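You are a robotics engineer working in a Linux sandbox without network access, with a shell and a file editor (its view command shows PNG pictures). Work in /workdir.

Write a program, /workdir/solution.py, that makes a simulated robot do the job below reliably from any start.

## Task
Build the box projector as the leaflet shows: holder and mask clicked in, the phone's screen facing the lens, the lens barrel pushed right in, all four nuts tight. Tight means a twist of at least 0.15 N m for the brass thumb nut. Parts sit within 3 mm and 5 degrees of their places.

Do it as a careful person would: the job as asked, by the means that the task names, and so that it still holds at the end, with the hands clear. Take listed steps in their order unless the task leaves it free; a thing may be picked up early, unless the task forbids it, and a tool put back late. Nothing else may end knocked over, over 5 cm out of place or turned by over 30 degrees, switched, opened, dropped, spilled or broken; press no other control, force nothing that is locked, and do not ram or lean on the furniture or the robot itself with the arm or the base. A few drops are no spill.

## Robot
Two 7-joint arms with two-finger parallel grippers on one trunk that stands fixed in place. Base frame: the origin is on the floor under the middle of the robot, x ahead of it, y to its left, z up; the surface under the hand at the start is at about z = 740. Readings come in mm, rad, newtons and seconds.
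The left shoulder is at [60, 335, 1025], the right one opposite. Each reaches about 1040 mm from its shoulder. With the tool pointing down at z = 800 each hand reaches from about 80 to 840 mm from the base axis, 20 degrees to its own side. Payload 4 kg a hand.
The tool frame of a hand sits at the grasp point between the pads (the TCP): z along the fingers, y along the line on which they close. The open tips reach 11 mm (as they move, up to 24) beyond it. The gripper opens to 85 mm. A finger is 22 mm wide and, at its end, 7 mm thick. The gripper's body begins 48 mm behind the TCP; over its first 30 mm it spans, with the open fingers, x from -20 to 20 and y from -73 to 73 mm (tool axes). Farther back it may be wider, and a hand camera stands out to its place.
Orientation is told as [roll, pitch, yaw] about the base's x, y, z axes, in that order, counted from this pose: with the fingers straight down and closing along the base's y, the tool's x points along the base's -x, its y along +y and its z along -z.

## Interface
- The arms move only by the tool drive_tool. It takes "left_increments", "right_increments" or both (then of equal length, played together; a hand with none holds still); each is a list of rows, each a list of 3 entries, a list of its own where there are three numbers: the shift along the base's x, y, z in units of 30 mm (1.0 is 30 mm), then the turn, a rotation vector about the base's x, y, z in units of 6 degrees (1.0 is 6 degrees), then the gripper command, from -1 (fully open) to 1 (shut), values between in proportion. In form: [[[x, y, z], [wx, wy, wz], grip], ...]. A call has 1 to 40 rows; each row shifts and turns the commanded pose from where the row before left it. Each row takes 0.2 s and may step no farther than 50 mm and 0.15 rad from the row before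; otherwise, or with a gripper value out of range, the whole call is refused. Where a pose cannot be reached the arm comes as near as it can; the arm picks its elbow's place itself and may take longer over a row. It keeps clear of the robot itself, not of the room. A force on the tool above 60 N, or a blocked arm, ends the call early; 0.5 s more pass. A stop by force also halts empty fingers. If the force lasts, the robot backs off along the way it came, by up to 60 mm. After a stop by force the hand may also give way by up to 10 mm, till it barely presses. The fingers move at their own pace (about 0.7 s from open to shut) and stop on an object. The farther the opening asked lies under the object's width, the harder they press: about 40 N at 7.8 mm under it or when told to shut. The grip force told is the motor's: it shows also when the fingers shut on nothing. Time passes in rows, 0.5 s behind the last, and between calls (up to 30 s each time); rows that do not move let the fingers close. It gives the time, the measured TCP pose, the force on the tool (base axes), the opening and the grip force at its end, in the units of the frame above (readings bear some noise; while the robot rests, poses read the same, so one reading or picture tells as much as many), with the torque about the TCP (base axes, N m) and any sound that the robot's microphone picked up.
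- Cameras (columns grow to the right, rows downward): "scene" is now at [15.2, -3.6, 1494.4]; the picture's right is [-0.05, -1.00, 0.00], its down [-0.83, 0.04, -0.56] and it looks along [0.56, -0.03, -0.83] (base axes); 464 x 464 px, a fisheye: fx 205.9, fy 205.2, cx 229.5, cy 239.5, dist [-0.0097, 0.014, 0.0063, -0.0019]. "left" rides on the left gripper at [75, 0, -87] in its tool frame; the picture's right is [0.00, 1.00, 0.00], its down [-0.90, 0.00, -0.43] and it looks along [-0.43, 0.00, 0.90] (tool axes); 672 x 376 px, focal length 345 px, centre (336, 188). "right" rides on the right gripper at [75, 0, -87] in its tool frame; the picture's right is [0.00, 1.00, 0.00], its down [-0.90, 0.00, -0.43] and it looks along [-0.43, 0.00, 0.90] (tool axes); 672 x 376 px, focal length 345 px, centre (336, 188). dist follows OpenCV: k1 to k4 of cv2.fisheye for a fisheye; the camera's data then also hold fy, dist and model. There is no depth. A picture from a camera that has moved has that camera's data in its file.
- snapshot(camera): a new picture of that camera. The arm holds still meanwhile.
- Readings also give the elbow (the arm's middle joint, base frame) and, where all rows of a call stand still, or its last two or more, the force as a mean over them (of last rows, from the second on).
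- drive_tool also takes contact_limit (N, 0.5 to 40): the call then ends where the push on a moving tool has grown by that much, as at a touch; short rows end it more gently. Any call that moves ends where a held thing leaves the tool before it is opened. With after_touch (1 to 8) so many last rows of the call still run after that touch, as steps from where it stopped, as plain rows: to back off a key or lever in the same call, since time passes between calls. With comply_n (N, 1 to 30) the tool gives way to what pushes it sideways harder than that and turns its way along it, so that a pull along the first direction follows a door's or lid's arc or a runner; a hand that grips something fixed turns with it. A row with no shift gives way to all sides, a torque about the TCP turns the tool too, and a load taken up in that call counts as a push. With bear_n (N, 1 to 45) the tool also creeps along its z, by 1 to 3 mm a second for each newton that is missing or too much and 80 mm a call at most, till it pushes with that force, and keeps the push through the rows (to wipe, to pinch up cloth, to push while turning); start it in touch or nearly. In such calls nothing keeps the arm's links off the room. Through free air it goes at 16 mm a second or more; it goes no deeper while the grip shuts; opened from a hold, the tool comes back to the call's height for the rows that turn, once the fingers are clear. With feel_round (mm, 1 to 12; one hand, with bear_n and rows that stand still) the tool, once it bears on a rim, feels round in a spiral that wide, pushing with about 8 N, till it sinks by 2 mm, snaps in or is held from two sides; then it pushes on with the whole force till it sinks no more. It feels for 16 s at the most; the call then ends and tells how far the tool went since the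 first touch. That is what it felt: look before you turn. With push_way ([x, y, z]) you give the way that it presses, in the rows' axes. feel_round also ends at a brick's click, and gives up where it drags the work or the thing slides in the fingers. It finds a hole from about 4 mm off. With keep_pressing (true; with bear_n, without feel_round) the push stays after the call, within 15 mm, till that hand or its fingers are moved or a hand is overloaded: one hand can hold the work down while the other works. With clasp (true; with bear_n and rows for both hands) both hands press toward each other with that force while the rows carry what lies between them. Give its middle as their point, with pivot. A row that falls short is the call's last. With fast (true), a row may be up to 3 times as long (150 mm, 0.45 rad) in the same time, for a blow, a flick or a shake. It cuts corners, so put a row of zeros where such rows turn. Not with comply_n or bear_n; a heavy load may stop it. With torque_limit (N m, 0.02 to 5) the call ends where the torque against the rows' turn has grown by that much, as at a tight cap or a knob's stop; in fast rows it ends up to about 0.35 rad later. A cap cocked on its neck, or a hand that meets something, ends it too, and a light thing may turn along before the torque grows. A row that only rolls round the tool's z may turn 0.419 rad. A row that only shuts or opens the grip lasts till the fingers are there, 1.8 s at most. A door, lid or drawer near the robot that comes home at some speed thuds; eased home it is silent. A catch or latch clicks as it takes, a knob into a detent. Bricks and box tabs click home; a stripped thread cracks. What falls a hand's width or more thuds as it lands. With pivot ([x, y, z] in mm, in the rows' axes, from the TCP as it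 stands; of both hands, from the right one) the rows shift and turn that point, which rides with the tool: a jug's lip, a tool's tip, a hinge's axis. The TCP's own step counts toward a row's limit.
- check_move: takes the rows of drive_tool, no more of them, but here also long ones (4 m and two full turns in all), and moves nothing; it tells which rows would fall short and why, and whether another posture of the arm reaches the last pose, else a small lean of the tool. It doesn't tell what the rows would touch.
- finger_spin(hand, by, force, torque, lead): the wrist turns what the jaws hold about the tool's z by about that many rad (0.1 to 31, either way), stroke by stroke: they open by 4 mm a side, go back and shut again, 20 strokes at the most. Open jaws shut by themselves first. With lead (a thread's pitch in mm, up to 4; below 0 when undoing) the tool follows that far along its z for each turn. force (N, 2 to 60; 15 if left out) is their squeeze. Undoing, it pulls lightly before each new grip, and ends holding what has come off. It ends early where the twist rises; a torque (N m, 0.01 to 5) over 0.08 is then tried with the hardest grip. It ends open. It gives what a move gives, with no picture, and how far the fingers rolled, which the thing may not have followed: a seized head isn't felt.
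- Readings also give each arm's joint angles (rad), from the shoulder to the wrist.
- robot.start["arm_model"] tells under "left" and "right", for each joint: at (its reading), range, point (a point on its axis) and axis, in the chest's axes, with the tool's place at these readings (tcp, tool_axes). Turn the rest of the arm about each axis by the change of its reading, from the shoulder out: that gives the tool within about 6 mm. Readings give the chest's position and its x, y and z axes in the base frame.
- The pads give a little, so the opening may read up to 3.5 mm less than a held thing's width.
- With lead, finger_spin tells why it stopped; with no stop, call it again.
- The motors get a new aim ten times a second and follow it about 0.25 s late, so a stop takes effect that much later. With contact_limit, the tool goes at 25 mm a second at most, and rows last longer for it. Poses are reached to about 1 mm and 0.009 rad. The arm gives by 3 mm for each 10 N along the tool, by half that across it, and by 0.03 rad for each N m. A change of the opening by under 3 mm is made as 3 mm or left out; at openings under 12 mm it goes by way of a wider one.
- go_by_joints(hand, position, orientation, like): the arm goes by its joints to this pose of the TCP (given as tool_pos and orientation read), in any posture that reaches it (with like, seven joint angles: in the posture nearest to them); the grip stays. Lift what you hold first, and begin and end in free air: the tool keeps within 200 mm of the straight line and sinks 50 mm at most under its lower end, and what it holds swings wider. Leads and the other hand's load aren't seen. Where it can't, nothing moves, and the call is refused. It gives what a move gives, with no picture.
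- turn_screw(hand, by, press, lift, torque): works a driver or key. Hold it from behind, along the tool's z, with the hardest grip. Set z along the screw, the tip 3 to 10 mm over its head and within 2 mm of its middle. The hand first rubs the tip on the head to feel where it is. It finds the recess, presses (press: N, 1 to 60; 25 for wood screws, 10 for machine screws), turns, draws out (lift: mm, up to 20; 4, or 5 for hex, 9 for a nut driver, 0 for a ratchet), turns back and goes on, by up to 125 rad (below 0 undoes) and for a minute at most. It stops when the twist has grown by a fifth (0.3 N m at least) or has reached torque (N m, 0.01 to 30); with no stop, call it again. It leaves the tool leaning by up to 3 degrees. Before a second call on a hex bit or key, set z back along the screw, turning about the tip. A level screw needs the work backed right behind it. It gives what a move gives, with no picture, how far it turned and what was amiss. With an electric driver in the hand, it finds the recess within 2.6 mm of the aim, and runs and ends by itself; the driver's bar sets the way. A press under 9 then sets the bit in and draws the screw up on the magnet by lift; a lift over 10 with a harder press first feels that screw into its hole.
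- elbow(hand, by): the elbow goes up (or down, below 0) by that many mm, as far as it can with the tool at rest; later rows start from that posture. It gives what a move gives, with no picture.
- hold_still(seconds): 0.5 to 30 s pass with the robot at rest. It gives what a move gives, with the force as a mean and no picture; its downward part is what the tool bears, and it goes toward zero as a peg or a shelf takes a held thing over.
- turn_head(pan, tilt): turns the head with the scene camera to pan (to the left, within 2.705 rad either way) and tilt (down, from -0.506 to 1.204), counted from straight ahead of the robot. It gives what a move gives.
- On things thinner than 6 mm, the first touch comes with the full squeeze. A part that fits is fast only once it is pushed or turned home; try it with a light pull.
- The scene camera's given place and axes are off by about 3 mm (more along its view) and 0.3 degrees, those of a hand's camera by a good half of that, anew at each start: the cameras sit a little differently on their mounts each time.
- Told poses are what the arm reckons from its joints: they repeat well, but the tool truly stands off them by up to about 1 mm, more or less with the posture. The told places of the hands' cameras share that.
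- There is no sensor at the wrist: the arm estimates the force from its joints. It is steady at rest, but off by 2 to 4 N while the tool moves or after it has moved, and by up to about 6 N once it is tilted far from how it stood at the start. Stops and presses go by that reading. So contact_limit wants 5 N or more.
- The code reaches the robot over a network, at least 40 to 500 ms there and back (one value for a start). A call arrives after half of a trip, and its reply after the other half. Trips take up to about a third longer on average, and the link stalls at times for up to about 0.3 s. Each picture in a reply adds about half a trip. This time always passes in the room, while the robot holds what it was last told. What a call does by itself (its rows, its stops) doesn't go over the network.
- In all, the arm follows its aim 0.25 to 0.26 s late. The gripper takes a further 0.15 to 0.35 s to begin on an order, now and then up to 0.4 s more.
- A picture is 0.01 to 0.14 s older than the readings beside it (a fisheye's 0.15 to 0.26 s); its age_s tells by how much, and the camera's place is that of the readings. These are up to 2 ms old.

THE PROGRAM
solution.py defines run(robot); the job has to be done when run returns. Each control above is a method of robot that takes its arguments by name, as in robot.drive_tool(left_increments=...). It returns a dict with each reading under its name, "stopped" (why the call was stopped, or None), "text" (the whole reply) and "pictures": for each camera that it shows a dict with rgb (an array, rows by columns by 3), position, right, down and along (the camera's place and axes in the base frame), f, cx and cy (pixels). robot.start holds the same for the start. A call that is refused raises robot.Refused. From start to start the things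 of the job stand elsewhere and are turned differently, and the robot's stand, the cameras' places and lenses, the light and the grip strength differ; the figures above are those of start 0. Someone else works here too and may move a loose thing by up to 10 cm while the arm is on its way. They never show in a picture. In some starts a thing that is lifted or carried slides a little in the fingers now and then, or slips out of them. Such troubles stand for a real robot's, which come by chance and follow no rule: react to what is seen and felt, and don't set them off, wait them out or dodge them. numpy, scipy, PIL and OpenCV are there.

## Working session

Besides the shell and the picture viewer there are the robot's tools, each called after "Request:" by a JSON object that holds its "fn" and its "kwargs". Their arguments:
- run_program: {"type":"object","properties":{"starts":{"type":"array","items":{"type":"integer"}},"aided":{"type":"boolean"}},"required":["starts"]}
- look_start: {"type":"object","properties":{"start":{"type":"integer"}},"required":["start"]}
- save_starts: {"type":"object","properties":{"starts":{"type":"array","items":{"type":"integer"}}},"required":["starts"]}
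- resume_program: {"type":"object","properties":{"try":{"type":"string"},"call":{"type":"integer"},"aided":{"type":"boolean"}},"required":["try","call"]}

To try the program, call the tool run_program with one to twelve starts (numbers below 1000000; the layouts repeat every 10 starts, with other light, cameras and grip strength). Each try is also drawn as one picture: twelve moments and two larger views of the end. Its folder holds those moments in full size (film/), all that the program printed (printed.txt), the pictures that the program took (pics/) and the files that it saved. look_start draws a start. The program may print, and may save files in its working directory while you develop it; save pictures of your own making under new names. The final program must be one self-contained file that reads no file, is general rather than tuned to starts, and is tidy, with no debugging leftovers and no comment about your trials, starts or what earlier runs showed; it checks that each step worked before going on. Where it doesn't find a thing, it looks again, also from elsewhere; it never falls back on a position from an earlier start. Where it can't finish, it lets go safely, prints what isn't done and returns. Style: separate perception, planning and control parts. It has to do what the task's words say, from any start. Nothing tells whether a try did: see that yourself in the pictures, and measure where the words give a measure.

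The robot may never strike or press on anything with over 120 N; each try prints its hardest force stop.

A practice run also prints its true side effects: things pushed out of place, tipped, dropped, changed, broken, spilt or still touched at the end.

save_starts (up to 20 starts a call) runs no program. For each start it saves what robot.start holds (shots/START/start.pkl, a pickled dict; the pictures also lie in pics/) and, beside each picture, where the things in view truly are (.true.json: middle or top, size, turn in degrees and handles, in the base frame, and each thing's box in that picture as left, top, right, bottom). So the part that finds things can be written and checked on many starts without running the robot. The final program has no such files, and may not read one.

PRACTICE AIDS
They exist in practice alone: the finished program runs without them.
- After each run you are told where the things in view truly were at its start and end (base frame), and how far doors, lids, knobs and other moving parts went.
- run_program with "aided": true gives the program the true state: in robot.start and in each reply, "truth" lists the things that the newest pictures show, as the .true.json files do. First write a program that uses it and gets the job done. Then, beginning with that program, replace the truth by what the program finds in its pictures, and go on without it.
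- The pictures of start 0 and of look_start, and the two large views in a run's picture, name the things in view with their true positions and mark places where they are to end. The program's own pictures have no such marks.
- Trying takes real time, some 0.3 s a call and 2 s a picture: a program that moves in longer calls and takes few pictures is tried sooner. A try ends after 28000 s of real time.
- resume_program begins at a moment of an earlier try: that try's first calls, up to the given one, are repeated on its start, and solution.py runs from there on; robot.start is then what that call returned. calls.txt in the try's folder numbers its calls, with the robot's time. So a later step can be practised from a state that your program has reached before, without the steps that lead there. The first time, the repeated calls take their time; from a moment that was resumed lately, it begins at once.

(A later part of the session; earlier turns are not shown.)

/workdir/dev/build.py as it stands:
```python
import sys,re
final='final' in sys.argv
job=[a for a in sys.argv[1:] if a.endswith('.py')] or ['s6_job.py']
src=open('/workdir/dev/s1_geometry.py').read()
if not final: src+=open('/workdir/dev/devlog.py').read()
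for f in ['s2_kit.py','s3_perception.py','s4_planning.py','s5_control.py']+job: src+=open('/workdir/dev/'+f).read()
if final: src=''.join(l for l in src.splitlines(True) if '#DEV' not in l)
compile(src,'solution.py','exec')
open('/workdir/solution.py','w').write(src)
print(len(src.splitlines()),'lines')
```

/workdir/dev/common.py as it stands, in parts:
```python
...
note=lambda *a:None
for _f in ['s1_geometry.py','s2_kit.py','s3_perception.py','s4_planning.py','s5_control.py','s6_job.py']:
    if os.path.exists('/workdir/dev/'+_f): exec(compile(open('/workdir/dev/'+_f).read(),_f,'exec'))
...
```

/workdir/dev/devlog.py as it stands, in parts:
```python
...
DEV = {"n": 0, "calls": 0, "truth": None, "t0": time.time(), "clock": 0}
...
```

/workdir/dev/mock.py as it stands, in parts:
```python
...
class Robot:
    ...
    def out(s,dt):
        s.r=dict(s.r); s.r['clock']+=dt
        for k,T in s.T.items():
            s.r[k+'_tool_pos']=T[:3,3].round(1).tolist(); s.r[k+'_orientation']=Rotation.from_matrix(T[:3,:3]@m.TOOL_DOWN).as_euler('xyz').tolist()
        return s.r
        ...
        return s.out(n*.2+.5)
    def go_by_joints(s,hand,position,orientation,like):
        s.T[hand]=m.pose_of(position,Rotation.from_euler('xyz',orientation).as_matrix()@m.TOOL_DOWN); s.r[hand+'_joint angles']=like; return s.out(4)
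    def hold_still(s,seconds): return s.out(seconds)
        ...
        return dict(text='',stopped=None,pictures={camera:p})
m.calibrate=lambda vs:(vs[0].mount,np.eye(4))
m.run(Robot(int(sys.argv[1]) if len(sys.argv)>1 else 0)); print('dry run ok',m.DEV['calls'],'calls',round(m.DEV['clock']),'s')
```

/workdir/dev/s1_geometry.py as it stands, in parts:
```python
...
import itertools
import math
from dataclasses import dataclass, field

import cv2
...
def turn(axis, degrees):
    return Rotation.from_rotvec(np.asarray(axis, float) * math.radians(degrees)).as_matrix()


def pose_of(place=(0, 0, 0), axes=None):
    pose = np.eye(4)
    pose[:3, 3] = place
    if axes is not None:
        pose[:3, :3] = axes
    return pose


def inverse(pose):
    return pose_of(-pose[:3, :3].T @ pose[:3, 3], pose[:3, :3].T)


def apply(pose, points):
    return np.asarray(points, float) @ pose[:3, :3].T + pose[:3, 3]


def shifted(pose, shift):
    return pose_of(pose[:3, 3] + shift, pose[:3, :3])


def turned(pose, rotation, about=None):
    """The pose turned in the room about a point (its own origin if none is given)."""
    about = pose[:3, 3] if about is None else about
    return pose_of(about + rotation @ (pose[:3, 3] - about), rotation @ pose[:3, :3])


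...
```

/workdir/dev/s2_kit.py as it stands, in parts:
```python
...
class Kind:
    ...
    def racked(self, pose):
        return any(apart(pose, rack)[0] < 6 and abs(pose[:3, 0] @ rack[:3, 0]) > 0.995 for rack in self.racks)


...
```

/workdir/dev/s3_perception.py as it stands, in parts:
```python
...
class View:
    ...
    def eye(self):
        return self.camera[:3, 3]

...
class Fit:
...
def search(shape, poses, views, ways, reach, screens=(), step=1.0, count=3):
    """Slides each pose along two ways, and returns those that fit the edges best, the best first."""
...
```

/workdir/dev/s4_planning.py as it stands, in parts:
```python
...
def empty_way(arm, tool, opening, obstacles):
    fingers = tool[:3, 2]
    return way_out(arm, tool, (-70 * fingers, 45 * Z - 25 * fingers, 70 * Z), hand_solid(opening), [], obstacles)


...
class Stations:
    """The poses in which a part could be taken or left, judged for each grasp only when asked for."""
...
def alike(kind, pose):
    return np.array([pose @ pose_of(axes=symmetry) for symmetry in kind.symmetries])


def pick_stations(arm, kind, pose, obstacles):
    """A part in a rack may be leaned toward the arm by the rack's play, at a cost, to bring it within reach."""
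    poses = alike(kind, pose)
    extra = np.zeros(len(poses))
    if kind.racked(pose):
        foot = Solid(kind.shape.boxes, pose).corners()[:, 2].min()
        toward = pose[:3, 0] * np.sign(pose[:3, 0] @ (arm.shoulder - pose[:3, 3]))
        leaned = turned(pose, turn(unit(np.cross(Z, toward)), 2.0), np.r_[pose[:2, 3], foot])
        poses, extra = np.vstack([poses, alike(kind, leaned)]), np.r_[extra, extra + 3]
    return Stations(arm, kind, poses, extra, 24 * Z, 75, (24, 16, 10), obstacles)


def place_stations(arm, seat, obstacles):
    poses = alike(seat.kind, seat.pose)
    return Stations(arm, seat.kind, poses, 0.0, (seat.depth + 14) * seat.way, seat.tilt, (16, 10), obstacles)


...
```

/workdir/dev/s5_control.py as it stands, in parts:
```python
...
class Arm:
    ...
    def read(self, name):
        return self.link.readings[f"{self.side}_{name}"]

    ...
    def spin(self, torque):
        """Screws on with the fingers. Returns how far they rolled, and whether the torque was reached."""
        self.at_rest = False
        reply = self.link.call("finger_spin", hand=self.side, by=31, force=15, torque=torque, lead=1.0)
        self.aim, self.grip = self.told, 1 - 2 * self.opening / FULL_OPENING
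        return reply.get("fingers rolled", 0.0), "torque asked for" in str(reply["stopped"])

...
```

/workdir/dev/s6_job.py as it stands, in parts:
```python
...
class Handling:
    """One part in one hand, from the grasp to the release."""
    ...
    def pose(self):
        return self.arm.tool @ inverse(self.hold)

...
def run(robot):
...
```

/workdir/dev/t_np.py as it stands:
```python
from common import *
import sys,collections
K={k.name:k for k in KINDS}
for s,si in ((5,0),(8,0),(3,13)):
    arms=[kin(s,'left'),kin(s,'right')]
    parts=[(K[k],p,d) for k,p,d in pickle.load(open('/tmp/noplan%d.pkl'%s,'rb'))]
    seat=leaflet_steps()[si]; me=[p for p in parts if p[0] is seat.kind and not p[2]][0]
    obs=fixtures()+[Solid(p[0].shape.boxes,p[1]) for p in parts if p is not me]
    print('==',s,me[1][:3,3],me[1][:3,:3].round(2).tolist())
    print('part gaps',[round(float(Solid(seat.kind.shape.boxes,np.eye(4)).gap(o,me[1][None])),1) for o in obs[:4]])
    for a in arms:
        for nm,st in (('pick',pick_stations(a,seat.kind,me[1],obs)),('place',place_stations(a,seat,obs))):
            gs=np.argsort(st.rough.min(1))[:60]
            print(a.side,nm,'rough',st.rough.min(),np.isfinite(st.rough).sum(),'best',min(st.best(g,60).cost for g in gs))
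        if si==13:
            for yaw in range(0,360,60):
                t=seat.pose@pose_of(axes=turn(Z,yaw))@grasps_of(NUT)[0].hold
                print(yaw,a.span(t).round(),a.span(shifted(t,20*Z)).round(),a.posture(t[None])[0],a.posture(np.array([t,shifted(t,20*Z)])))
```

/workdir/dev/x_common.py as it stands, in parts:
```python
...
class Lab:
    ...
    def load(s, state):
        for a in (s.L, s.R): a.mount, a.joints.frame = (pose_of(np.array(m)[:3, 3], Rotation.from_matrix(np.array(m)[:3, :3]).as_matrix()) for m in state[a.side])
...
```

View /workdir/pics/a.png

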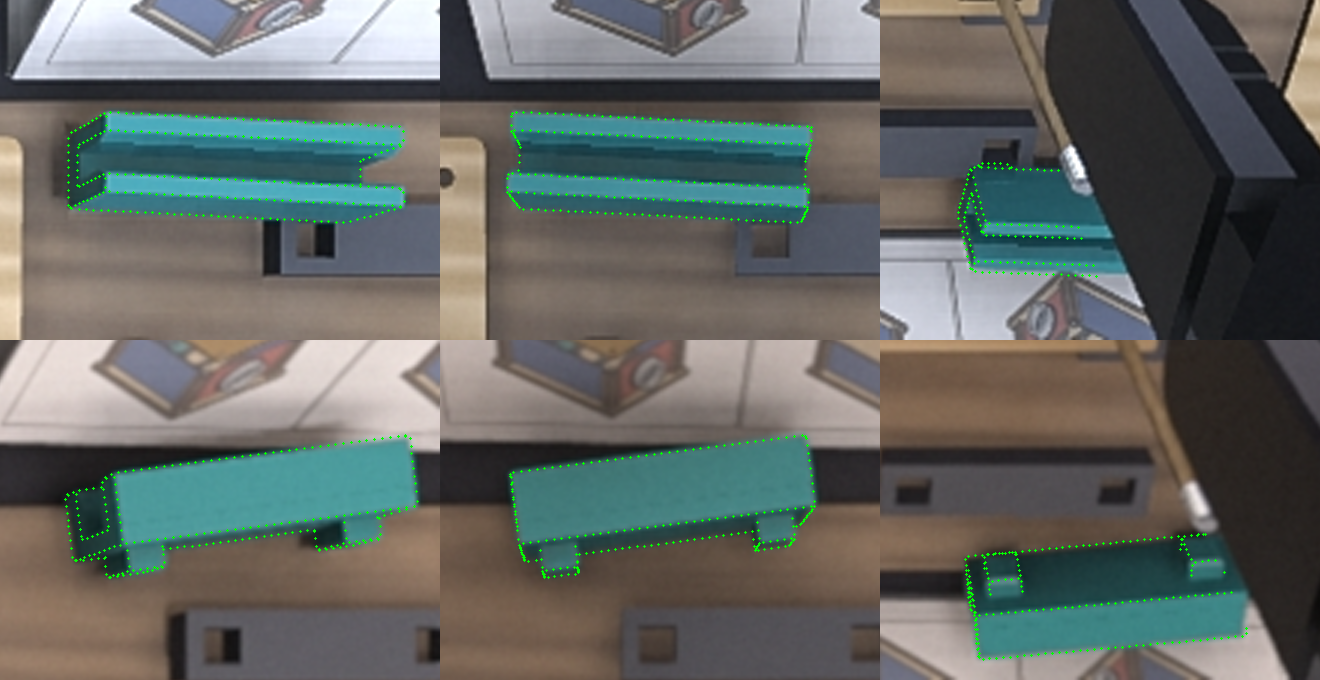

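```bash
cd /workdir/dev; python - <<'E'
s=open('s4_planning.py').read()
i=s.index('def pick_stations'); j=s.index('def place_stations')
s=s[:i]+'''def pick_stations(arm, kind, pose, obstacles):
    """At a cost, the closing jaws may lean a part toward the arm, which brings it within reach."""
    across = np.cross(Z, arm.shoulder - pose[:3, 3]) @ pose[:3, :3]
    hinge = pose[:3, np.abs(across).argmax()] * np.sign(across[np.abs(across).argmax()])
    if kind.racked(pose):
        foot = np.r_[pose[:2, 3], apply(pose, kind.shape.corners)[:, 2].min()]
        leaned = {0: pose, 3: turned(pose, turn(hinge, 2), foot)}
    else:
        leaned = {0: pose, 6: turned(pose, turn(hinge, 5)), 14: turned(pose, turn(hinge, 10))}
    poses = np.vstack([alike(kind, pose) for pose in leaned.values()])
    return Stations(arm, kind, poses, np.repeat(list(leaned), len(kind.symmetries)), 24 * Z, 75, (24, 16, 10), obstacles)


'''+s[j:]
s=s.replace("(-70 * fingers, 45 * Z - 25 * fingers, 70 * Z)","(-70 * fingers, 45 * Z - 25 * fingers, 70 * Z, -35 * fingers)")
open('s4_planning.py','w').write(s)
E
python t_np.py 2>&1 | grep -v "^[0-9 ]" ; (OMP_NUM_THREADS=1 python t_plan.py 3 5 > /tmp/d0 2>&1 & OMP_NUM_THREADS=1 python t_plan.py 8 1 > /tmp/d1 2>&1; wait); cat /tmp/d0 /tmp/d1
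```

```text
== 5 [-146.08  169.03    5.16] [[0.05, -1.0, 0.01], [1.0, 0.05, 0.08], [-0.08, 0.0, 1.0]]
part gaps [1.2, -3.2, 25.0, 25.0]
left pick rough 9.155046984127612 372 best 14.151141748659368
left place rough 0.0 172 best 0.24138372330298408
right pick rough inf 0 best inf
right place rough 1.2150089282835923 52 best 5.356517924057835
== 8 [-108.5   191.58    1.14] [[0.0, -0.99, -0.12], [0.01, -0.12, 0.99], [-1.0, -0.01, 0.01]]
part gaps [-0.2, 13.5, 25.0, 3.3]
left pick rough 5.146074516233714 408 best 14.977936629660281
left place rough 0.0 172 best 0.24169527647850786
right pick rough inf 0 best inf
right place rough 1.202869120875166 52 best 5.323633459533374
== 3 [-177.78  -19.97   -5.77] [[1.0, 0.0, -0.0], [-0.0, 1.0, 0.0], [0.0, -0.0, 1.0]]
part gaps [-0.8, 25.0, 25.0, 25.0]
left pick rough 2.2425620247172974e-06 4824 best 0.6911602264718283
left place rough 2.968591908292733 96 best 8.298031542343761
right pick rough 1.4370606504413728 1556 best inf
right place rough 3.5088716938369453 96 best inf
== layout 3
holde l 5, phone l 10, mask r 1, post l 1, post l 1, post l 1, post l 1, blue  r 7, blue  r 10, lens  r 1, plain r 4, lens  r 5, lid l 2, nut l 11, nut l 3, nut l 3, nut l 4, 
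== layout 5
holde l 15, phone l 6, mask r 2, post l 1, post l 1, post l 1, post l 1, blue  r 8, blue  r 10, lens  r 1, plain r 7, lens  r 5, lid l 1, nut l 4, nut l 3, nut l 3, nut l 9 VIA, nut l 3, 
== layout 8
holde l 33 VIA, holde r 16, phone l 7, mask r 2, post l 1, post l 1, post l 1, post l 26 VIA, post l 1, blue  r 8, blue  r 10, lens  r 1, plain r 7, lens  r 5, lid l 1, nut l 5, nut l 3, nut l 3, nut l 3, 
== layout 1
holde l 6, phone l 8, mask r 2, post l 1, post l 1, post l 1, post l 1, blue  r 8, blue  r 11, lens  r 1, plain r 7, lens  r 5, lid l 1, nut l 5, nut l 3, nut l 4, nut l 5, 
```

```bash
cd /workdir/dev; python - <<'E'
s=open('mock.py').read()
i=s.index('m.calibrate=')
s=s[:i]+'''N=int(sys.argv[1]) if len(sys.argv)>1 else 0
BASES={0:(560,55),1:(610,155),2:(560,-45),3:(610,105),4:(560,55),5:(610,155),6:(610,5),7:(610,55),8:(610,155),9:(560,5)}
FOUND=pickle.load(open('/workdir/dev/found%d.pkl'%N,'rb'))
m.calibrate=lambda vs:(vs[0].mount,np.eye(4))
m.find_base=lambda v,h:m.pose_of((*BASES[N],761),m.turn(m.Z,-90))
m.refine=lambda shape,pose,*a,**k:m.Fit(pose,.9,200,None)
m.locate=m.refine
m.colour_share=lambda *a:1
m.wood_colour=lambda v:m.USUAL_WOOD
m.detect=lambda kind,wanted,*a:[p for k,p in FOUND if k==kind.name][:wanted]
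m.log_view=lambda *a:None
CUR={}
oi=m.Handling.__init__
def ni(s,*a): oi(s,*a); CUR['h']=s
m.Handling.__init__=ni
od=Robot.drive_tool
def nd(s,**a):
    r=od(s,**a); h=CUR.get('h'); r['stopped']=None; r['text']=''
    if h and h.arm.side+'_increments' in a:
        k=h.arm.side
        if a[k+'_increments'][-1][2]==1:
            r[k+'_opening']=h.grasp.width
            if h.held and 'contact_limit' in a:
                T=m.inverse(h.arm.joints.frame)@s.T[k]@m.inverse(h.hold); d=(T-h.place.pose)[:3,3]; z=d@h.seat.way-h.seat.thread
                if z<0 and np.linalg.norm(d)<30:
                    s.T[k]=m.shifted(s.T[k],-z*h.arm.joints.frame[:3,:3]@h.seat.way); r=s.out(0); r['stopped']='contact'; r['text']='heard: snap' if h.seat.clicks else ''
    return r
Robot.drive_tool=nd
def fs(s,**a):
    r=s.out(50); r['stopped']='the twist at the wrist rose to the torque asked for'; r['fingers rolled']=.3; r[a['hand']+'_opening']=37; return r
Robot.finger_spin=fs
m.run(Robot(N)); print('dry run ok',m.DEV['calls'],'calls',round(m.DEV['clock']),'s')
'''
s=s.replace("def go_by_joints(s,hand,position,orientation,like):","def go_by_joints(s,hand,position,orientation,like):\n        s.r=dict(s.r,stopped=None,text='')")
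open('mock.py','w').write(s)
E
python build.py; (OMP_NUM_THREADS=1 timeout 550 python mock.py 0 2>&1 | tail -20); grep -v "  \. " /tmp/mock/log.txt | grep "CARRY\|TROUB\|skipped" | cut -c1-120 | tail -40
```

```text
1811 lines
The projector is built.
dry run ok 802 calls 1228 s
[69 120] CARRY holder left [-76.57 150.31   4.28] -> [-62.    0.    7.3]
[106 158] CARRY phone left [105. 155.  17.] -> [-62.    0.   35.5]
[143 195] CARRY mask right [365. -68.  29.] -> [12.  0. 32.]
[183 239] CARRY post right [ -86.22 -218.21   19.4 ] -> [98. 70. 37.]
[223 275] CARRY post left [-450.4   -20.64   28.6 ] -> [-98.  70.  37.]
[266 318] CARRY post left [-356.64 -149.41   20.46] -> [ 98. -70.  37.]
[306 354] CARRY post left [-400.55 -165.3    -9.4 ] -> [   0.   -159.14   19.  ]
[324 387] CARRY post left [   0.05 -159.18   18.97] -> [-98. -70.  37.]
[366 430] CARRY blue panel right [335. 132.  26.] -> [ 0. 70. 38.]
[409 472] CARRY blue panel right [335. 176.  26.] -> [  0. -70.  38.]
[449 508] CARRY lens panel right [365.  15.  26.] -> [98.  0. 38.]
[489 545] CARRY plain red panel right [365.  86.  26.] -> [-98.   0.  38.]
[529 581] CARRY lens barrel right [225. -49.  21.] -> [95.  0. 38.]
[569 619] CARRY lid left [-323.75  101.99    1.01] -> [ 0.  0. 89.]
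[609 659] CARRY nut left [-179.82  128.17   -4.16] -> [98. 70. 88.]
[652 791] CARRY nut left [-212.7   -79.81   -3.87] -> [-98.  70.  88.]
[695 923] CARRY nut left [-150.87   85.13   -4.05] -> [ 98. -70.  88.]
[739 1060] CARRY nut left [-269.61  -33.83   -3.92] -> [   0.  -157.3  -14. ]
[756 1089] CARRY nut left [   0.03 -157.29  -14.02] -> [-98. -70.  88.]
```

```bash
cd /workdir/dev; python - <<'E'
s=open('s5_control.py').read()
s=s.replace('''        return reply.get("fingers rolled", 0.0), "torque asked for" in str(reply["stopped"])''','''        rolled = re.search(r"fingers rolled: (-?[\\d.]+)", reply["text"])
        return float(rolled[1]) if rolled else 0.0, "torque asked for" in str(reply["stopped"])''')
open('s5_control.py','w').write(s)
s=open('s1_geometry.py').read().replace("import math\n","import math\nimport re\n"); open('s1_geometry.py','w').write(s)
E
python build.py; (while true; do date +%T; free -m | sed -n 2p; uptime; ps -eo rss,pcpu,cmd --sort=-rss | head -3 | cut -c1-100; sleep 120; done > /tmp/mon.txt 2>&1 &) ; echo ok
```

```text
1813 lines
ok
```

Request:
{"fn": "run_program", "kwargs": {"starts": [101,102,104,105,108], "aided": true}}

```text
start 101: the program ran to its end; ended at 764 s after 250 calls; force stops 0; side effects: none; picture: runs/014_start101/film.png
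truly, at the start (base frame, mm): white phone middle [765.0, 50.0, 778.0], turned 180.0 degrees; grooved corner post middle [550.0, 567.0, 789.0], turned -90.0 degrees; grooved corner post middle [461.0, 605.0, 780.0], turned -41.0 degrees; grooved corner post middle [496.0, 485.0, 780.0], turned 18.0 degrees; grooved corner post middle [624.0, 398.0, 789.0], turned -28.0 degrees; long blue panel middle [786.0, -180.0, 787.0], turned -90.0 degrees; long blue panel middle [742.0, -180.0, 787.0], turned -90.0 degrees; plain red panel middle [696.0, -210.0, 787.0], turned -90.0 degrees; red lens panel middle [625.0, -210.0, 787.0], turned -90.0 degrees; lens barrel middle [561.0, -70.0, 782.0], turned -90.0 degrees; projector lid middle [676.0, 544.0, 761.0], turned -88.0 degrees; teal phone holder middle [766.0, 186.0, 765.0], turned -23.0 degrees; black light mask middle [542.0, -210.0, 790.0], turned 0.0 degrees; brass thumb nut middle [495.0, 333.0, 747.0], turned -166.0 degrees; brass thumb nut middle [594.0, 347.0, 756.0], turned -100.0 degrees; brass thumb nut middle [644.0, 333.0, 756.0], turned -141.0 degrees
truly, at the end (base frame, mm): white phone middle [765.0, 50.0, 778.0], turned 180.0 degrees; grooved corner post middle [550.0, 567.0, 789.0], turned -90.0 degrees; grooved corner post middle [461.0, 605.0, 780.0], turned -41.0 degrees; grooved corner post middle [496.0, 485.0, 780.0], turned 18.0 degrees; grooved corner post middle [624.0, 398.0, 789.0], turned -28.0 degrees; long blue panel middle [742.0, -180.0, 787.0], turned -90.0 degrees; plain red panel middle [696.0, -210.0, 787.0], turned -90.0 degrees; red lens panel middle [625.0, -210.0, 787.0], turned -90.0 degrees; lens barrel middle [561.0, -70.0, 782.0], turned -90.0 degrees; projector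 lid middle [676.0, 544.0, 761.0], turned -88.0 degrees; teal phone holder middle [723.0, 186.0, 763.0], turned -8.0 degrees; black light mask middle [542.0, -210.0, 790.0], turned 0.0 degrees; brass thumb nut middle [495.0, 333.0, 747.0], turned -166.0 degrees; brass thumb nut middle [594.0, 347.0, 756.0], turned -100.0 degrees; brass thumb nut middle [644.0, 333.0, 756.0], turned -141.0 degrees; brass thumb nut middle [708.0, 323.0, 756.0], turned -90.0 degrees
Trying again: the arm did not get there.
Trying again: no way to bring a holder to its place.
Trying again: no way to bring a holder to its place.
Trying again: no way to bring a holder to its place.
Trying again: the holder lies otherwise than it seemed.
Trying again: the holder lies otherwise than it seemed.
Trying again: the holder is no longer in its place.
Trying again: the holder lies otherwise than it seemed.
Trying again: no way to bring a holder to its place.
Stopped: the holder could not be fitted. Not done: holder, phone, mask, post, post, post, post, blue panel, blue panel, lens panel, plain red panel, lens barrel, lid, nut, nut, nut, nut.

start 102: the program ran to its end; ended at 1434 s after 881 calls; force stops 0; side effects: none; picture: runs/014_start102/film.png
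truly, at the start (base frame, mm): white phone middle [715.0, -150.0, 778.0], turned 179.0 degrees; grooved corner post middle [418.0, 366.0, 780.0], turned 141.0 degrees; grooved corner post middle [444.0, 320.0, 780.0], turned -57.0 degrees; grooved corner post middle [423.0, 250.0, 780.0], turned 14.0 degrees; grooved corner post middle [406.0, 137.0, 750.0], turned -101.0 degrees; long blue panel middle [736.0, -380.0, 787.0], turned -90.0 degrees; long blue panel middle [692.0, -380.0, 787.0], turned -90.0 degrees; plain red panel middle [646.0, -410.0, 787.0], turned -90.0 degrees; red lens panel middle [575.0, -410.0, 787.0], turned -90.0 degrees; lens barrel middle [511.0, -270.0, 782.0], turned -90.0 degrees; projector lid middle [662.0, 277.0, 761.0], turned -90.0 degrees; teal phone holder middle [710.0, 30.0, 765.0], turned 0.0 degrees; black light mask middle [492.0, -410.0, 790.0], turned 0.0 degrees; brass thumb nut middle [358.0, 115.0, 747.0], turned -133.0 degrees; brass thumb nut middle [546.0, 123.0, 756.0], turned -90.0 degrees; brass thumb nut middle [602.0, 123.0, 756.0], turned -90.0 degrees
truly, at the end (base frame, mm): white phone middle [715.0, -150.0, 778.0], turned 179.0 degrees; grooved corner post middle [418.0, 366.0, 780.0], turned 141.0 degrees; grooved corner post middle [444.0, 320.0, 780.0], turned -57.0 degrees; grooved corner post middle [423.0, 250.0, 780.0], turned 14.0 degrees; grooved corner post middle [406.0, 137.0, 750.0], turned -101.0 degrees; long blue panel middle [736.0, -380.0, 787.0], turned -90.0 degrees; long blue panel middle [692.0, -380.0, 787.0], turned -90.0 degrees; plain red panel middle [646.0, -410.0, 787.0], turned -90.0 degrees; red lens panel middle [575.0, -410.0, 787.0], turned -90.0 degrees; lens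 barrel middle [511.0, -271.0, 782.0], turned -90.0 degrees; projector lid middle [662.0, 277.0, 761.0], turned -90.0 degrees; teal phone holder middle [671.0, 53.0, 762.0], turned -142.0 degrees; black light mask middle [492.0, -410.0, 790.0], turned 0.0 degrees; brass thumb nut middle [358.0, 115.0, 747.0], turned -133.0 degrees; brass thumb nut middle [546.0, 123.0, 756.0], turned -90.0 degrees; brass thumb nut middle [602.0, 123.0, 756.0], turned -90.0 degrees
Trying again: the holder does not go in.
Trying again: the holder does not go in.
Trying again: the holder does not go in.
Trying again: the holder does not go in.
Trying again: the holder does not go in.
Stopped: the holder met something on its way down. Not done: holder, phone, mask, post, post, post, post, blue panel, blue panel, lens panel, plain red panel, lens barrel, lid, nut, nut, nut, nut.

start 104: the program ran to its end; ended at 747 s after 394 calls; force stops 0; side effects: none; picture: runs/014_start104/film.png
truly, at the start (base frame, mm): white phone middle [715.0, -50.0, 778.0], turned 179.0 degrees; grooved corner post middle [414.0, 498.0, 780.0], turned -14.0 degrees; grooved corner post middle [402.0, 378.0, 750.0], turned 103.0 degrees; grooved corner post middle [441.0, 398.0, 780.0], turned -78.0 degrees; grooved corner post middle [329.0, 266.0, 780.0], turned 111.0 degrees; long blue panel middle [736.0, -280.0, 787.0], turned -90.0 degrees; long blue panel middle [692.0, -280.0, 787.0], turned -90.0 degrees; plain red panel middle [646.0, -310.0, 787.0], turned -90.0 degrees; red lens panel middle [575.0, -310.0, 787.0], turned -90.0 degrees; lens barrel middle [511.0, -170.0, 782.0], turned -90.0 degrees; projector lid middle [662.0, 377.0, 761.0], turned -90.0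 degrees; teal phone holder middle [741.0, 91.0, 764.0], turned 1.0 degrees; black light mask middle [492.0, -310.0, 790.0], turned 0.0 degrees; brass thumb nut middle [452.0, 261.0, 751.0], turned 116.0 degrees; brass thumb nut middle [525.0, 268.0, 756.0], turned -23.0 degrees; brass thumb nut middle [602.0, 223.0, 756.0], turned -90.0 degrees
truly, at the end (base frame, mm): white phone middle [715.0, -50.0, 778.0], turned 179.0 degrees; grooved corner post middle [414.0, 498.0, 780.0], turned -14.0 degrees; grooved corner post middle [402.0, 378.0, 750.0], turned 103.0 degrees; grooved corner post middle [441.0, 398.0, 780.0], turned -78.0 degrees; grooved corner post middle [329.0, 266.0, 780.0], turned 111.0 degrees; long blue panel middle [736.0, -280.0, 787.0], turned -90.0 degrees; long blue panel middle [692.0, -280.0, 787.0], turned -90.0 degrees; plain red panel middle [646.0, -310.0, 787.0], turned -90.0 degrees; red lens panel middle [575.0, -310.0, 787.0], turned -90.0 degrees; lens barrel middle [511.0, -170.0, 782.0], turned -90.0 degrees; projector lid middle [662.0, 377.0, 761.0], turned -90.0 degrees; teal phone holder middle [722.0, 104.0, 769.0], turned 1.0 degrees; black light mask middle [492.0, -310.0, 790.0], turned 0.0 degrees; brass thumb nut middle [452.0, 262.0, 751.0], turned 117.0 degrees; brass thumb nut middle [525.0, 268.0, 756.0], turned -23.0 degrees; brass thumb nut middle [602.0, 223.0, 756.0], turned -90.0 degrees
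Trying again: the holder does not go in.
Trying again: the holder does not go in.
Stopped: the holder met something on its way down. Not done: holder, phone, mask, post, post, post, post, blue panel, blue panel, lens panel, plain red panel, lens barrel, lid, nut, nut, nut, nut.

start 105: the program ran to its end; ended at 1229 s after 927 calls; force stops 0; side effects: none; picture: runs/014_start105/film.png
truly, at the start (base frame, mm): white phone middle [765.0, 50.0, 778.0], turned 180.0 degrees; grooved corner post middle [463.0, 477.0, 780.0], turned 153.0 degrees; grooved corner post middle [550.0, 511.0, 789.0], turned -90.0 degrees; grooved corner post middle [473.0, 574.0, 780.0], turned -176.0 degrees; grooved corner post middle [602.0, 422.0, 789.0], turned 154.0 degrees; long blue panel middle [786.0, -180.0, 787.0], turned -90.0 degrees; long blue panel middle [742.0, -180.0, 787.0], turned -90.0 degrees; plain red panel middle [696.0, -210.0, 787.0], turned -90.0 degrees; red lens panel middle [625.0, -210.0, 787.0], turned -90.0 degrees; lens barrel middle [561.0, -70.0, 782.0], turned -90.0 degrees; projector lid middle [712.0, 477.0, 761.0], turned -90.0 degrees; teal phone holder middle [781.0, 303.0, 765.0], turned -3.0 degrees; black light mask middle [542.0, -210.0, 790.0], turned 0.0 degrees; brass thumb nut middle [501.0, 374.0, 751.0], turned 158.0 degrees; brass thumb nut middle [575.0, 335.0, 756.0], turned 126.0 degrees; brass thumb nut middle [652.0, 323.0, 756.0], turned -90.0 degrees
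truly, at the end (base frame, mm): white phone middle [765.0, 50.0, 778.0], turned 180.0 degrees; grooved corner post middle [463.0, 477.0, 780.0], turned 153.0 degrees; grooved corner post middle [550.0, 511.0, 789.0], turned -90.0 degrees; grooved corner post middle [473.0, 574.0, 780.0], turned -176.0 degrees; grooved corner post middle [602.0, 422.0, 789.0], turned 154.0 degrees; long blue panel middle [786.0, -180.0, 787.0], turned -90.0 degrees; long blue panel middle [742.0, -180.0, 787.0], turned -90.0 degrees; plain red panel middle [696.0, -210.0, 787.0], turned -90.0 degrees; red lens panel middle [625.0, -210.0, 787.0], turned -90.0 degrees; lens barrel middle [561.0, -70.0, 782.0], turned -90.0 degrees; projector lid middle [712.0, 477.0, 761.0], turned -90.0 degrees; teal phone holder middle [784.0, 303.0, 765.0], turned -5.0 degrees; black light mask middle [542.0, -210.0, 790.0], turned 0.0 degrees; brass thumb nut middle [501.0, 374.0, 751.0], turned 159.0 degrees; brass thumb nut middle [575.0, 335.0, 756.0], turned 126.0 degrees; brass thumb nut middle [652.0, 323.0, 756.0], turned -90.0 degrees
Trying again: the holder does not go in.
Trying again: the arm did not get there.
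Trying again: the holder does not go in.
Trying again: the holder does not go in.
Trying again: the holder lies otherwise than it seemed.
Trying again: the holder does not go in.
Trying again: the holder lies otherwise than it seemed.
Trying again: the holder does not go in.
Trying again: the holder lies otherwise than it seemed.
Stopped: the holder could not be fitted. Not done: holder, phone, mask, post, post, post, post, blue panel, blue panel, lens panel, plain red panel, lens barrel, lid, nut, nut, nut, nut.

start 108: the program ran to its end; ended at 546 s after 261 calls; force stops 0; side effects: none; picture: runs/014_start108/film.png
truly, at the start (base frame, mm): white phone middle [765.0, 50.0, 778.0], turned 180.0 degrees; grooved corner post middle [461.0, 460.0, 780.0], turned 14.0 degrees; grooved corner post middle [591.0, 525.0, 789.0], turned 54.0 degrees; grooved corner post middle [591.0, 573.0, 789.0], turned -173.0 degrees; grooved corner post middle [454.0, 415.0, 750.0], turned 94.0 degrees; long blue panel middle [786.0, -180.0, 787.0], turned -90.0 degrees; long blue panel middle [742.0, -180.0, 787.0], turned -90.0 degrees; plain red panel middle [696.0, -210.0, 787.0], turned -90.0 degrees; red lens panel middle [625.0, -210.0, 787.0], turned -90.0 degrees; lens barrel middle [561.0, -70.0, 782.0], turned -90.0 degrees; projector lid middle [712.0, 477.0, 761.0], turned -90.0 degrees; teal phone holder middle [804.0, 265.0, 762.0], turned -169.0 degrees; black light mask middle [542.0, -210.0, 790.0], turned 0.0 degrees; brass thumb nut middle [590.0, 355.0, 756.0], turned 81.0 degrees; brass thumb nut middle [647.0, 310.0, 756.0], turned -45.0 degrees; brass thumb nut middle [716.0, 334.0, 756.0], turned -139.0 degrees
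truly, at the end (base frame, mm): white phone middle [765.0, 50.0, 778.0], turned 180.0 degrees; grooved corner post middle [461.0, 460.0, 780.0], turned 14.0 degrees; grooved corner post middle [591.0, 525.0, 789.0], turned 54.0 degrees; grooved corner post middle [591.0, 573.0, 789.0], turned -173.0 degrees; grooved corner post middle [454.0, 415.0, 750.0], turned 94.0 degrees; long blue panel middle [786.0, -180.0, 787.0], turned -90.0 degrees; long blue panel middle [742.0, -180.0, 787.0], turned -90.0 degrees; plain red panel middle [696.0, -210.0, 787.0], turned -90.0 degrees; red lens panel middle [625.0, -210.0, 787.0], turned -90.0 degrees; lens barrel middle [561.0, -70.0, 782.0], turned -90.0 degrees; projector lid middle [712.0, 477.0, 761.0], turned -90.0 degrees; teal phone holder middle [447.0, 157.0, 788.0], turned -90.0 degrees; black light mask middle [542.0, -210.0, 790.0], turned 0.0 degrees; brass thumb nut middle [393.0, 289.0, 747.0], turned 151.0 degrees; brass thumb nut middle [590.0, 355.0, 756.0], turned 81.0 degrees; brass thumb nut middle [647.0, 310.0, 756.0], turned -45.0 degrees
Trying again: go_by_joints was refused: it found no way there; nothing moved.
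Trying again: go_by_joints was refused: it found no way there; nothing moved.
Trying again: go_by_joints was refused: it found no way there; nothing moved.
Trying again: go_by_joints was refused: it found no way there; nothing moved.
Trying again: go_by_joints was refused: it found no way there; nothing moved.
Trying again: go_by_joints was refused: it found no way there; nothing moved.
Trying again: go_by_joints was refused: it found no way there; nothing moved.
Trying again: go_by_joints was refused: it found no way there; nothing moved.
Stopped: the holder could not be fitted. Not done: holder, phone, mask, post, post, post, post, blue panel, blue panel, lens panel, plain red panel, lens barrel, lid, nut, nut, nut, nut.
```

```bash
cd /workdir; cat /tmp/mon.txt | sed -n '11,20p'; cat > dev/lg <<'E'
#!/bin/bash
# lg run start [from] [to]: short log
f=$(ls -d /workdir/runs/$1*_start$2)/log.txt
awk -v a=${3:-0} -v b=${4:-999999} '{n=substr($1,2)+0; if(n>=a&&n<=b)print}' $f | sed 's/\[ */[/g; s/  */ /g; s/ \]/]/g'
E
chmod +x dev/lg; dev/lg 014 102 0 150 | grep -v '] \. ' | cut -c1-200 | head -70
```

```text
06:00:59
Mem:            3984        1422        2501          13         281        2562
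 06:00:59 up  2:17,  0 users,  load average: 3.90, 1.78, 1.22
  RSS %CPU CMD
06:02:59
Mem:            3984        1487        2441          13         275        2496
[20 56] calibrated left [-1.5 -0.14 2.47 -0.11 -0.15 -0.] [-0.23 2.64 -2.33 -0.01 -0.04 -0.]
[38 124] calibrated right [1.47 0.9 -0.1 0.09 -0.19 0.24] [0.16 2.58 -2.36 0.01 0.01 0.08]
[70 195] rack phone [0.73, np.float64(0.06)] 1337 [-0.03 -0.22 0.04 0.93 0.01 -0.03]
[70 195] rack mask [0.76, 0.76] 743 [-0.04 -0.07 0.02 0.24 -0. 0.03]
[70 195] rack blue panel [0.93, 0.93] 444 [-0.12 -0.04 -0.06 0.49 -0.03 -0.07]
[70 195] rack blue panel [0.8, 0.8] 383 [-0.03 -0.06 -0.05 0.69 -0.01 -0.08]
[70 195] rack lens panel [0.79, 0.79] 786 [-0.03 -0.21 -0.09 0.02 -0.01 -0.03]
[70 195] rack plain red panel [0.77, 0.77] 310 [-0.09 0.01 0.02 0.21 0. -0.02]
[70 195] rack lens barrel [0.76, 0.29] 1505 [-0.21 0.06 -0.28 0.09 -0. -0.12]
[70 195] detected lid [-321.57 101.72 -0.04] [0. 0. 1.] q 0.85 2055
[70 195] detected holder [-74.9 149.63 4.55] [0. 0. 1.] q 0.89 2303
[70 195] detected nut [-167.71 97.73 -5.2] [0. -0. 1.] q 0.82 678
[70 195] detected nut [-167.73 -14.1 -5.2] [0. -0. 1.] q 0.82 1253
[70 195] detected nut [-167.78 41.91 -5.26] [0. -0. 1.] q 0.80 1213
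[70 195] detected nut [-159.37 -201.82 -14.01] [0. -0. 1.] q 0.78 363
[70 195] detected post [-410.03 -142.24 18.76] [0.01 -0.01 1.] q 0.78 497
[70 195] detected post [-364.76 -116.27 18.49] [-0. 0. 1.] q 0.78 648
[70 195] detected post [-295. -137.43 18.62] [-0. 0. 1.] q 0.76 598
[70 195] detected post [-181.27 -153.63 -11.06] [0. 1. 0.] q 0.78 1036
[70 195] CARRY holder left [-74.9 149.63 4.55] -> [-62. 0. 7.3]
[75 239] approach holder [-0.7 0.43 0.02 0. 0. -0.07] q 0.94 208 TRUE-fit [0.5 -0.1 -0.5] yaw 0.0 tilt 0
[78 244] approach holder [-0.77 0.43 -0. -0.09 -0.04 -0.1] q 0.92 416 TRUE-fit [0.6 -0.1 -0.5] yaw 0.0 tilt 0
[88 270] anchor left [0. 0. 0. 0. 0. 0.] q 0.00 0
[88 270] anchor right [0. 0. 0. 0. 0. 0.] q 0.00 0
[88 270] sight holder slid [-0.3 -0.37 -1.94 -3.46 0.57 -0.22] off [-0.45 0.12 20.03 -3.61 0.92 0.05] q 0.84 412 TRUE-fit [0.6 -0.2 -0.3] yaw 90.0 tilt 4
[92 274] anchor left [0. 0. 0. 0. 0. 0.] q 0.00 0
[92 274] anchor right [0. 0. 0. 0. 0. 0.] q 0.00 0
[92 274] sight holder slid [-0.17 0.04 -0. -0.01 0.7 0.02] off [0.37 0.04 20.24 0.1 0.62 -0.4] q 0.79 414 TRUE-fit [0.7 -0.1 -0.5] yaw 90.0 tilt 1
[96 278] anchor left [0. 0. 0. 0. 0. 0.] q 0.00 0
[96 278] anchor right [0. 0. 0. 0. 0. 0.] q 0.00 0
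[96 278] sight holder slid [-0.11 -0.05 -0.27 -0.14 0.47 -0.04] off [-0.4 0.44 11.8 0.07 0.64 0.05] q 0.77 413 TRUE-fit [0.5 -0.5 -0.1] yaw 90.0 tilt 1
[98 284] slide to 3.5 at [-1.17 0.04 8.16 -0.38 -0.09 0.03] F [-1.5, 0.6, 2.2]
[102 287] anchor left [0. 0. 0. 0. 0. 0.] q 0.00 0
[102 287] anchor right [0. 0. 0. 0. 0. 0.] q 0.00 0
[102 287] sight holder slid [-0.11 0.15 0.47 0.44 0.37 0.07] off [-0.58 -0.76 19.67 0.18 0.12 0.06] q 0.80 416 TRUE-fit [0.7 -0.3 0.1] yaw 90.0 tilt 2
[106 292] anchor left [0. 0. 0. 0. 0. 0.] q 0.00 0
[106 292] anchor right [0. 0. 0. 0. 0. 0.] q 0.00 0
[106 292] sight holder slid [-0.06 0.02 0.01 -0.07 0.3 -0.] off [0.15 0.36 20.38 0.11 0.42 0.06] q 0.80 416 TRUE-fit [1. -0.4 -0.6] yaw 90.0 tilt 2
[110 296] anchor left [0. 0. 0. 0. 0. 0.] q 0.00 0
[110 296] anchor right [0. 0. 0. 0. 0. 0.] q 0.00 0
[110 296] sight holder slid [-0.01 0.01 -0.09 -0.1 0.03 -0.03] off [-0.08 0.07 11.4 0.01 -0.06 0.16] q 0.78 415 TRUE-fit [1.2 -0.1 0.3] yaw 90.0 tilt 3
[112 301] slide to 3.5 at [-0.96 0.32 6.64 0.13 0.16 0.09] F [-2.5, 2.5, 6.8]
[116 305] anchor left [0. 0. 0. 0. 0. 0.] q 0.00 0
[116 305] anchor right [0. 0. 0. 0. 0. 0.] q 0.00 0
[116 305] sight holder slid [0.12 -0.38 -2.28 -3.64 -0.03 -0.24] off [-0.66 0.39 17.92 -3.63 -0.09 -0.08] q 0.82 419 TRUE-fit [0.8 -0.4 -0.2] yaw 90.0 tilt 4
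[120 309] anchor left [0. 0. 0. 0. 0. 0.] q 0.00 0
[120 309] anchor right [0. 0. 0. 0. 0. 0.] q 0.00 0
[120 309] sight holder slid [0.01 -0.03 0.04 0.15 -0.02 0.] off [1.55 -0.3 20.68 0.01 0.27 0.01] q 0.83 415 TRUE-fit [1.6 0.2 0.1] yaw 90.0 tilt 2
[124 314] anchor left [0. 0. 0. 0. 0. 0.] q 0.00 0
[124 314] anchor right [0. 0. 0. 0. 0. 0.] q 0.00 0
[124 314] sight holder slid [-0. -0.07 -0.05 0. -0.02 -0.01] off [0.83 -0.16 11.43 0.02 -0.19 0.06] q 0.80 413 TRUE-fit [1.3 0.1 0.3] yaw 90.0 tilt 3
[126 319] slide to 3.5 at [1.34 0.59 8.27 0.13 0.03 -0.28] F [-0.6, -0.8, 9.2]
[130 322] anchor left [0. 0. 0. 0. 0. 0.] q 0.00 0
[130 322] anchor right [0. 0. 0. 0. 0. 0.] q 0.00 0
[130 322] sight holder slid [-0.01 0.09 0.16 0.01 0.03 -0.01] off [1.18 -0.08 20.09 0.02 0.17 -0.27] q 0.82 414 TRUE-fit [0.9 0. -0.3] yaw 90.0 tilt 2
[134 327] anchor left [0. 0. 0. 0. 0. 0.] q 0.00 0
[134 327] anchor right [0. 0. 0. 0. 0. 0.] q 0.00 0
[134 327] sight holder slid [0.02 -0.02 -0.21 -0.12 -0.07 -0.] off [-0.9 0.8 20.09 -0.1 0.1 -0.27] q 0.81 416 TRUE-fit [1. 0.1 -0.3] yaw 90.0 tilt 2
[138 332] anchor left [0. 0. 0. 0. 0. 0.] q 0.00 0
[138 332] anchor right [0. 0. 0. 0. 0. 0.] q 0.00 0
[138 332] sight holder slid [-0.03 -0.05 0.14 0.12 0.08 0.] off [-1.03 -0.35 11.93 0.02 0.18 -0.27] q 0.81 412 TRUE-fit [1.2 0.3 -0.2] yaw 90.0 tilt 2
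[140 337] slide to 3.5 at [-1.24 0.46 6.61 0.26 -0.32 0.12] F [-3.7, 0.5, 8.1]
[144 340] anchor left [0. 0. 0. 0. 0. 0.] q 0.00 0
[144 340] anchor right [0. 0. 0. 0. 0. 0.] q 0.00 0
[144 340] sight holder slid [-0. 0.04 0.01 -0.05 0.03 0.] off [-1.89 0.44 19.59 0.1 -0.4 0.15] q 0.82 419 TRUE-fit [1. 0.5 0.2] yaw 90.0 tilt 3
[148 345] anchor left [0. 0. 0. 0. 0. 0.] q 0.00 0
[148 345] anchor right [0. 0. 0. 0. 0. 0.] q 0.00 0
[148 345] sight holder slid [0.01 0.06 -0.04 -0.15 -0.01 0.] off [-0.3 1.61 20.35 -0.05 -0.42 0.21] q 0.81 418 TRUE-fit [1.4 0.3 -0.6] yaw 90.0 tilt 3
```

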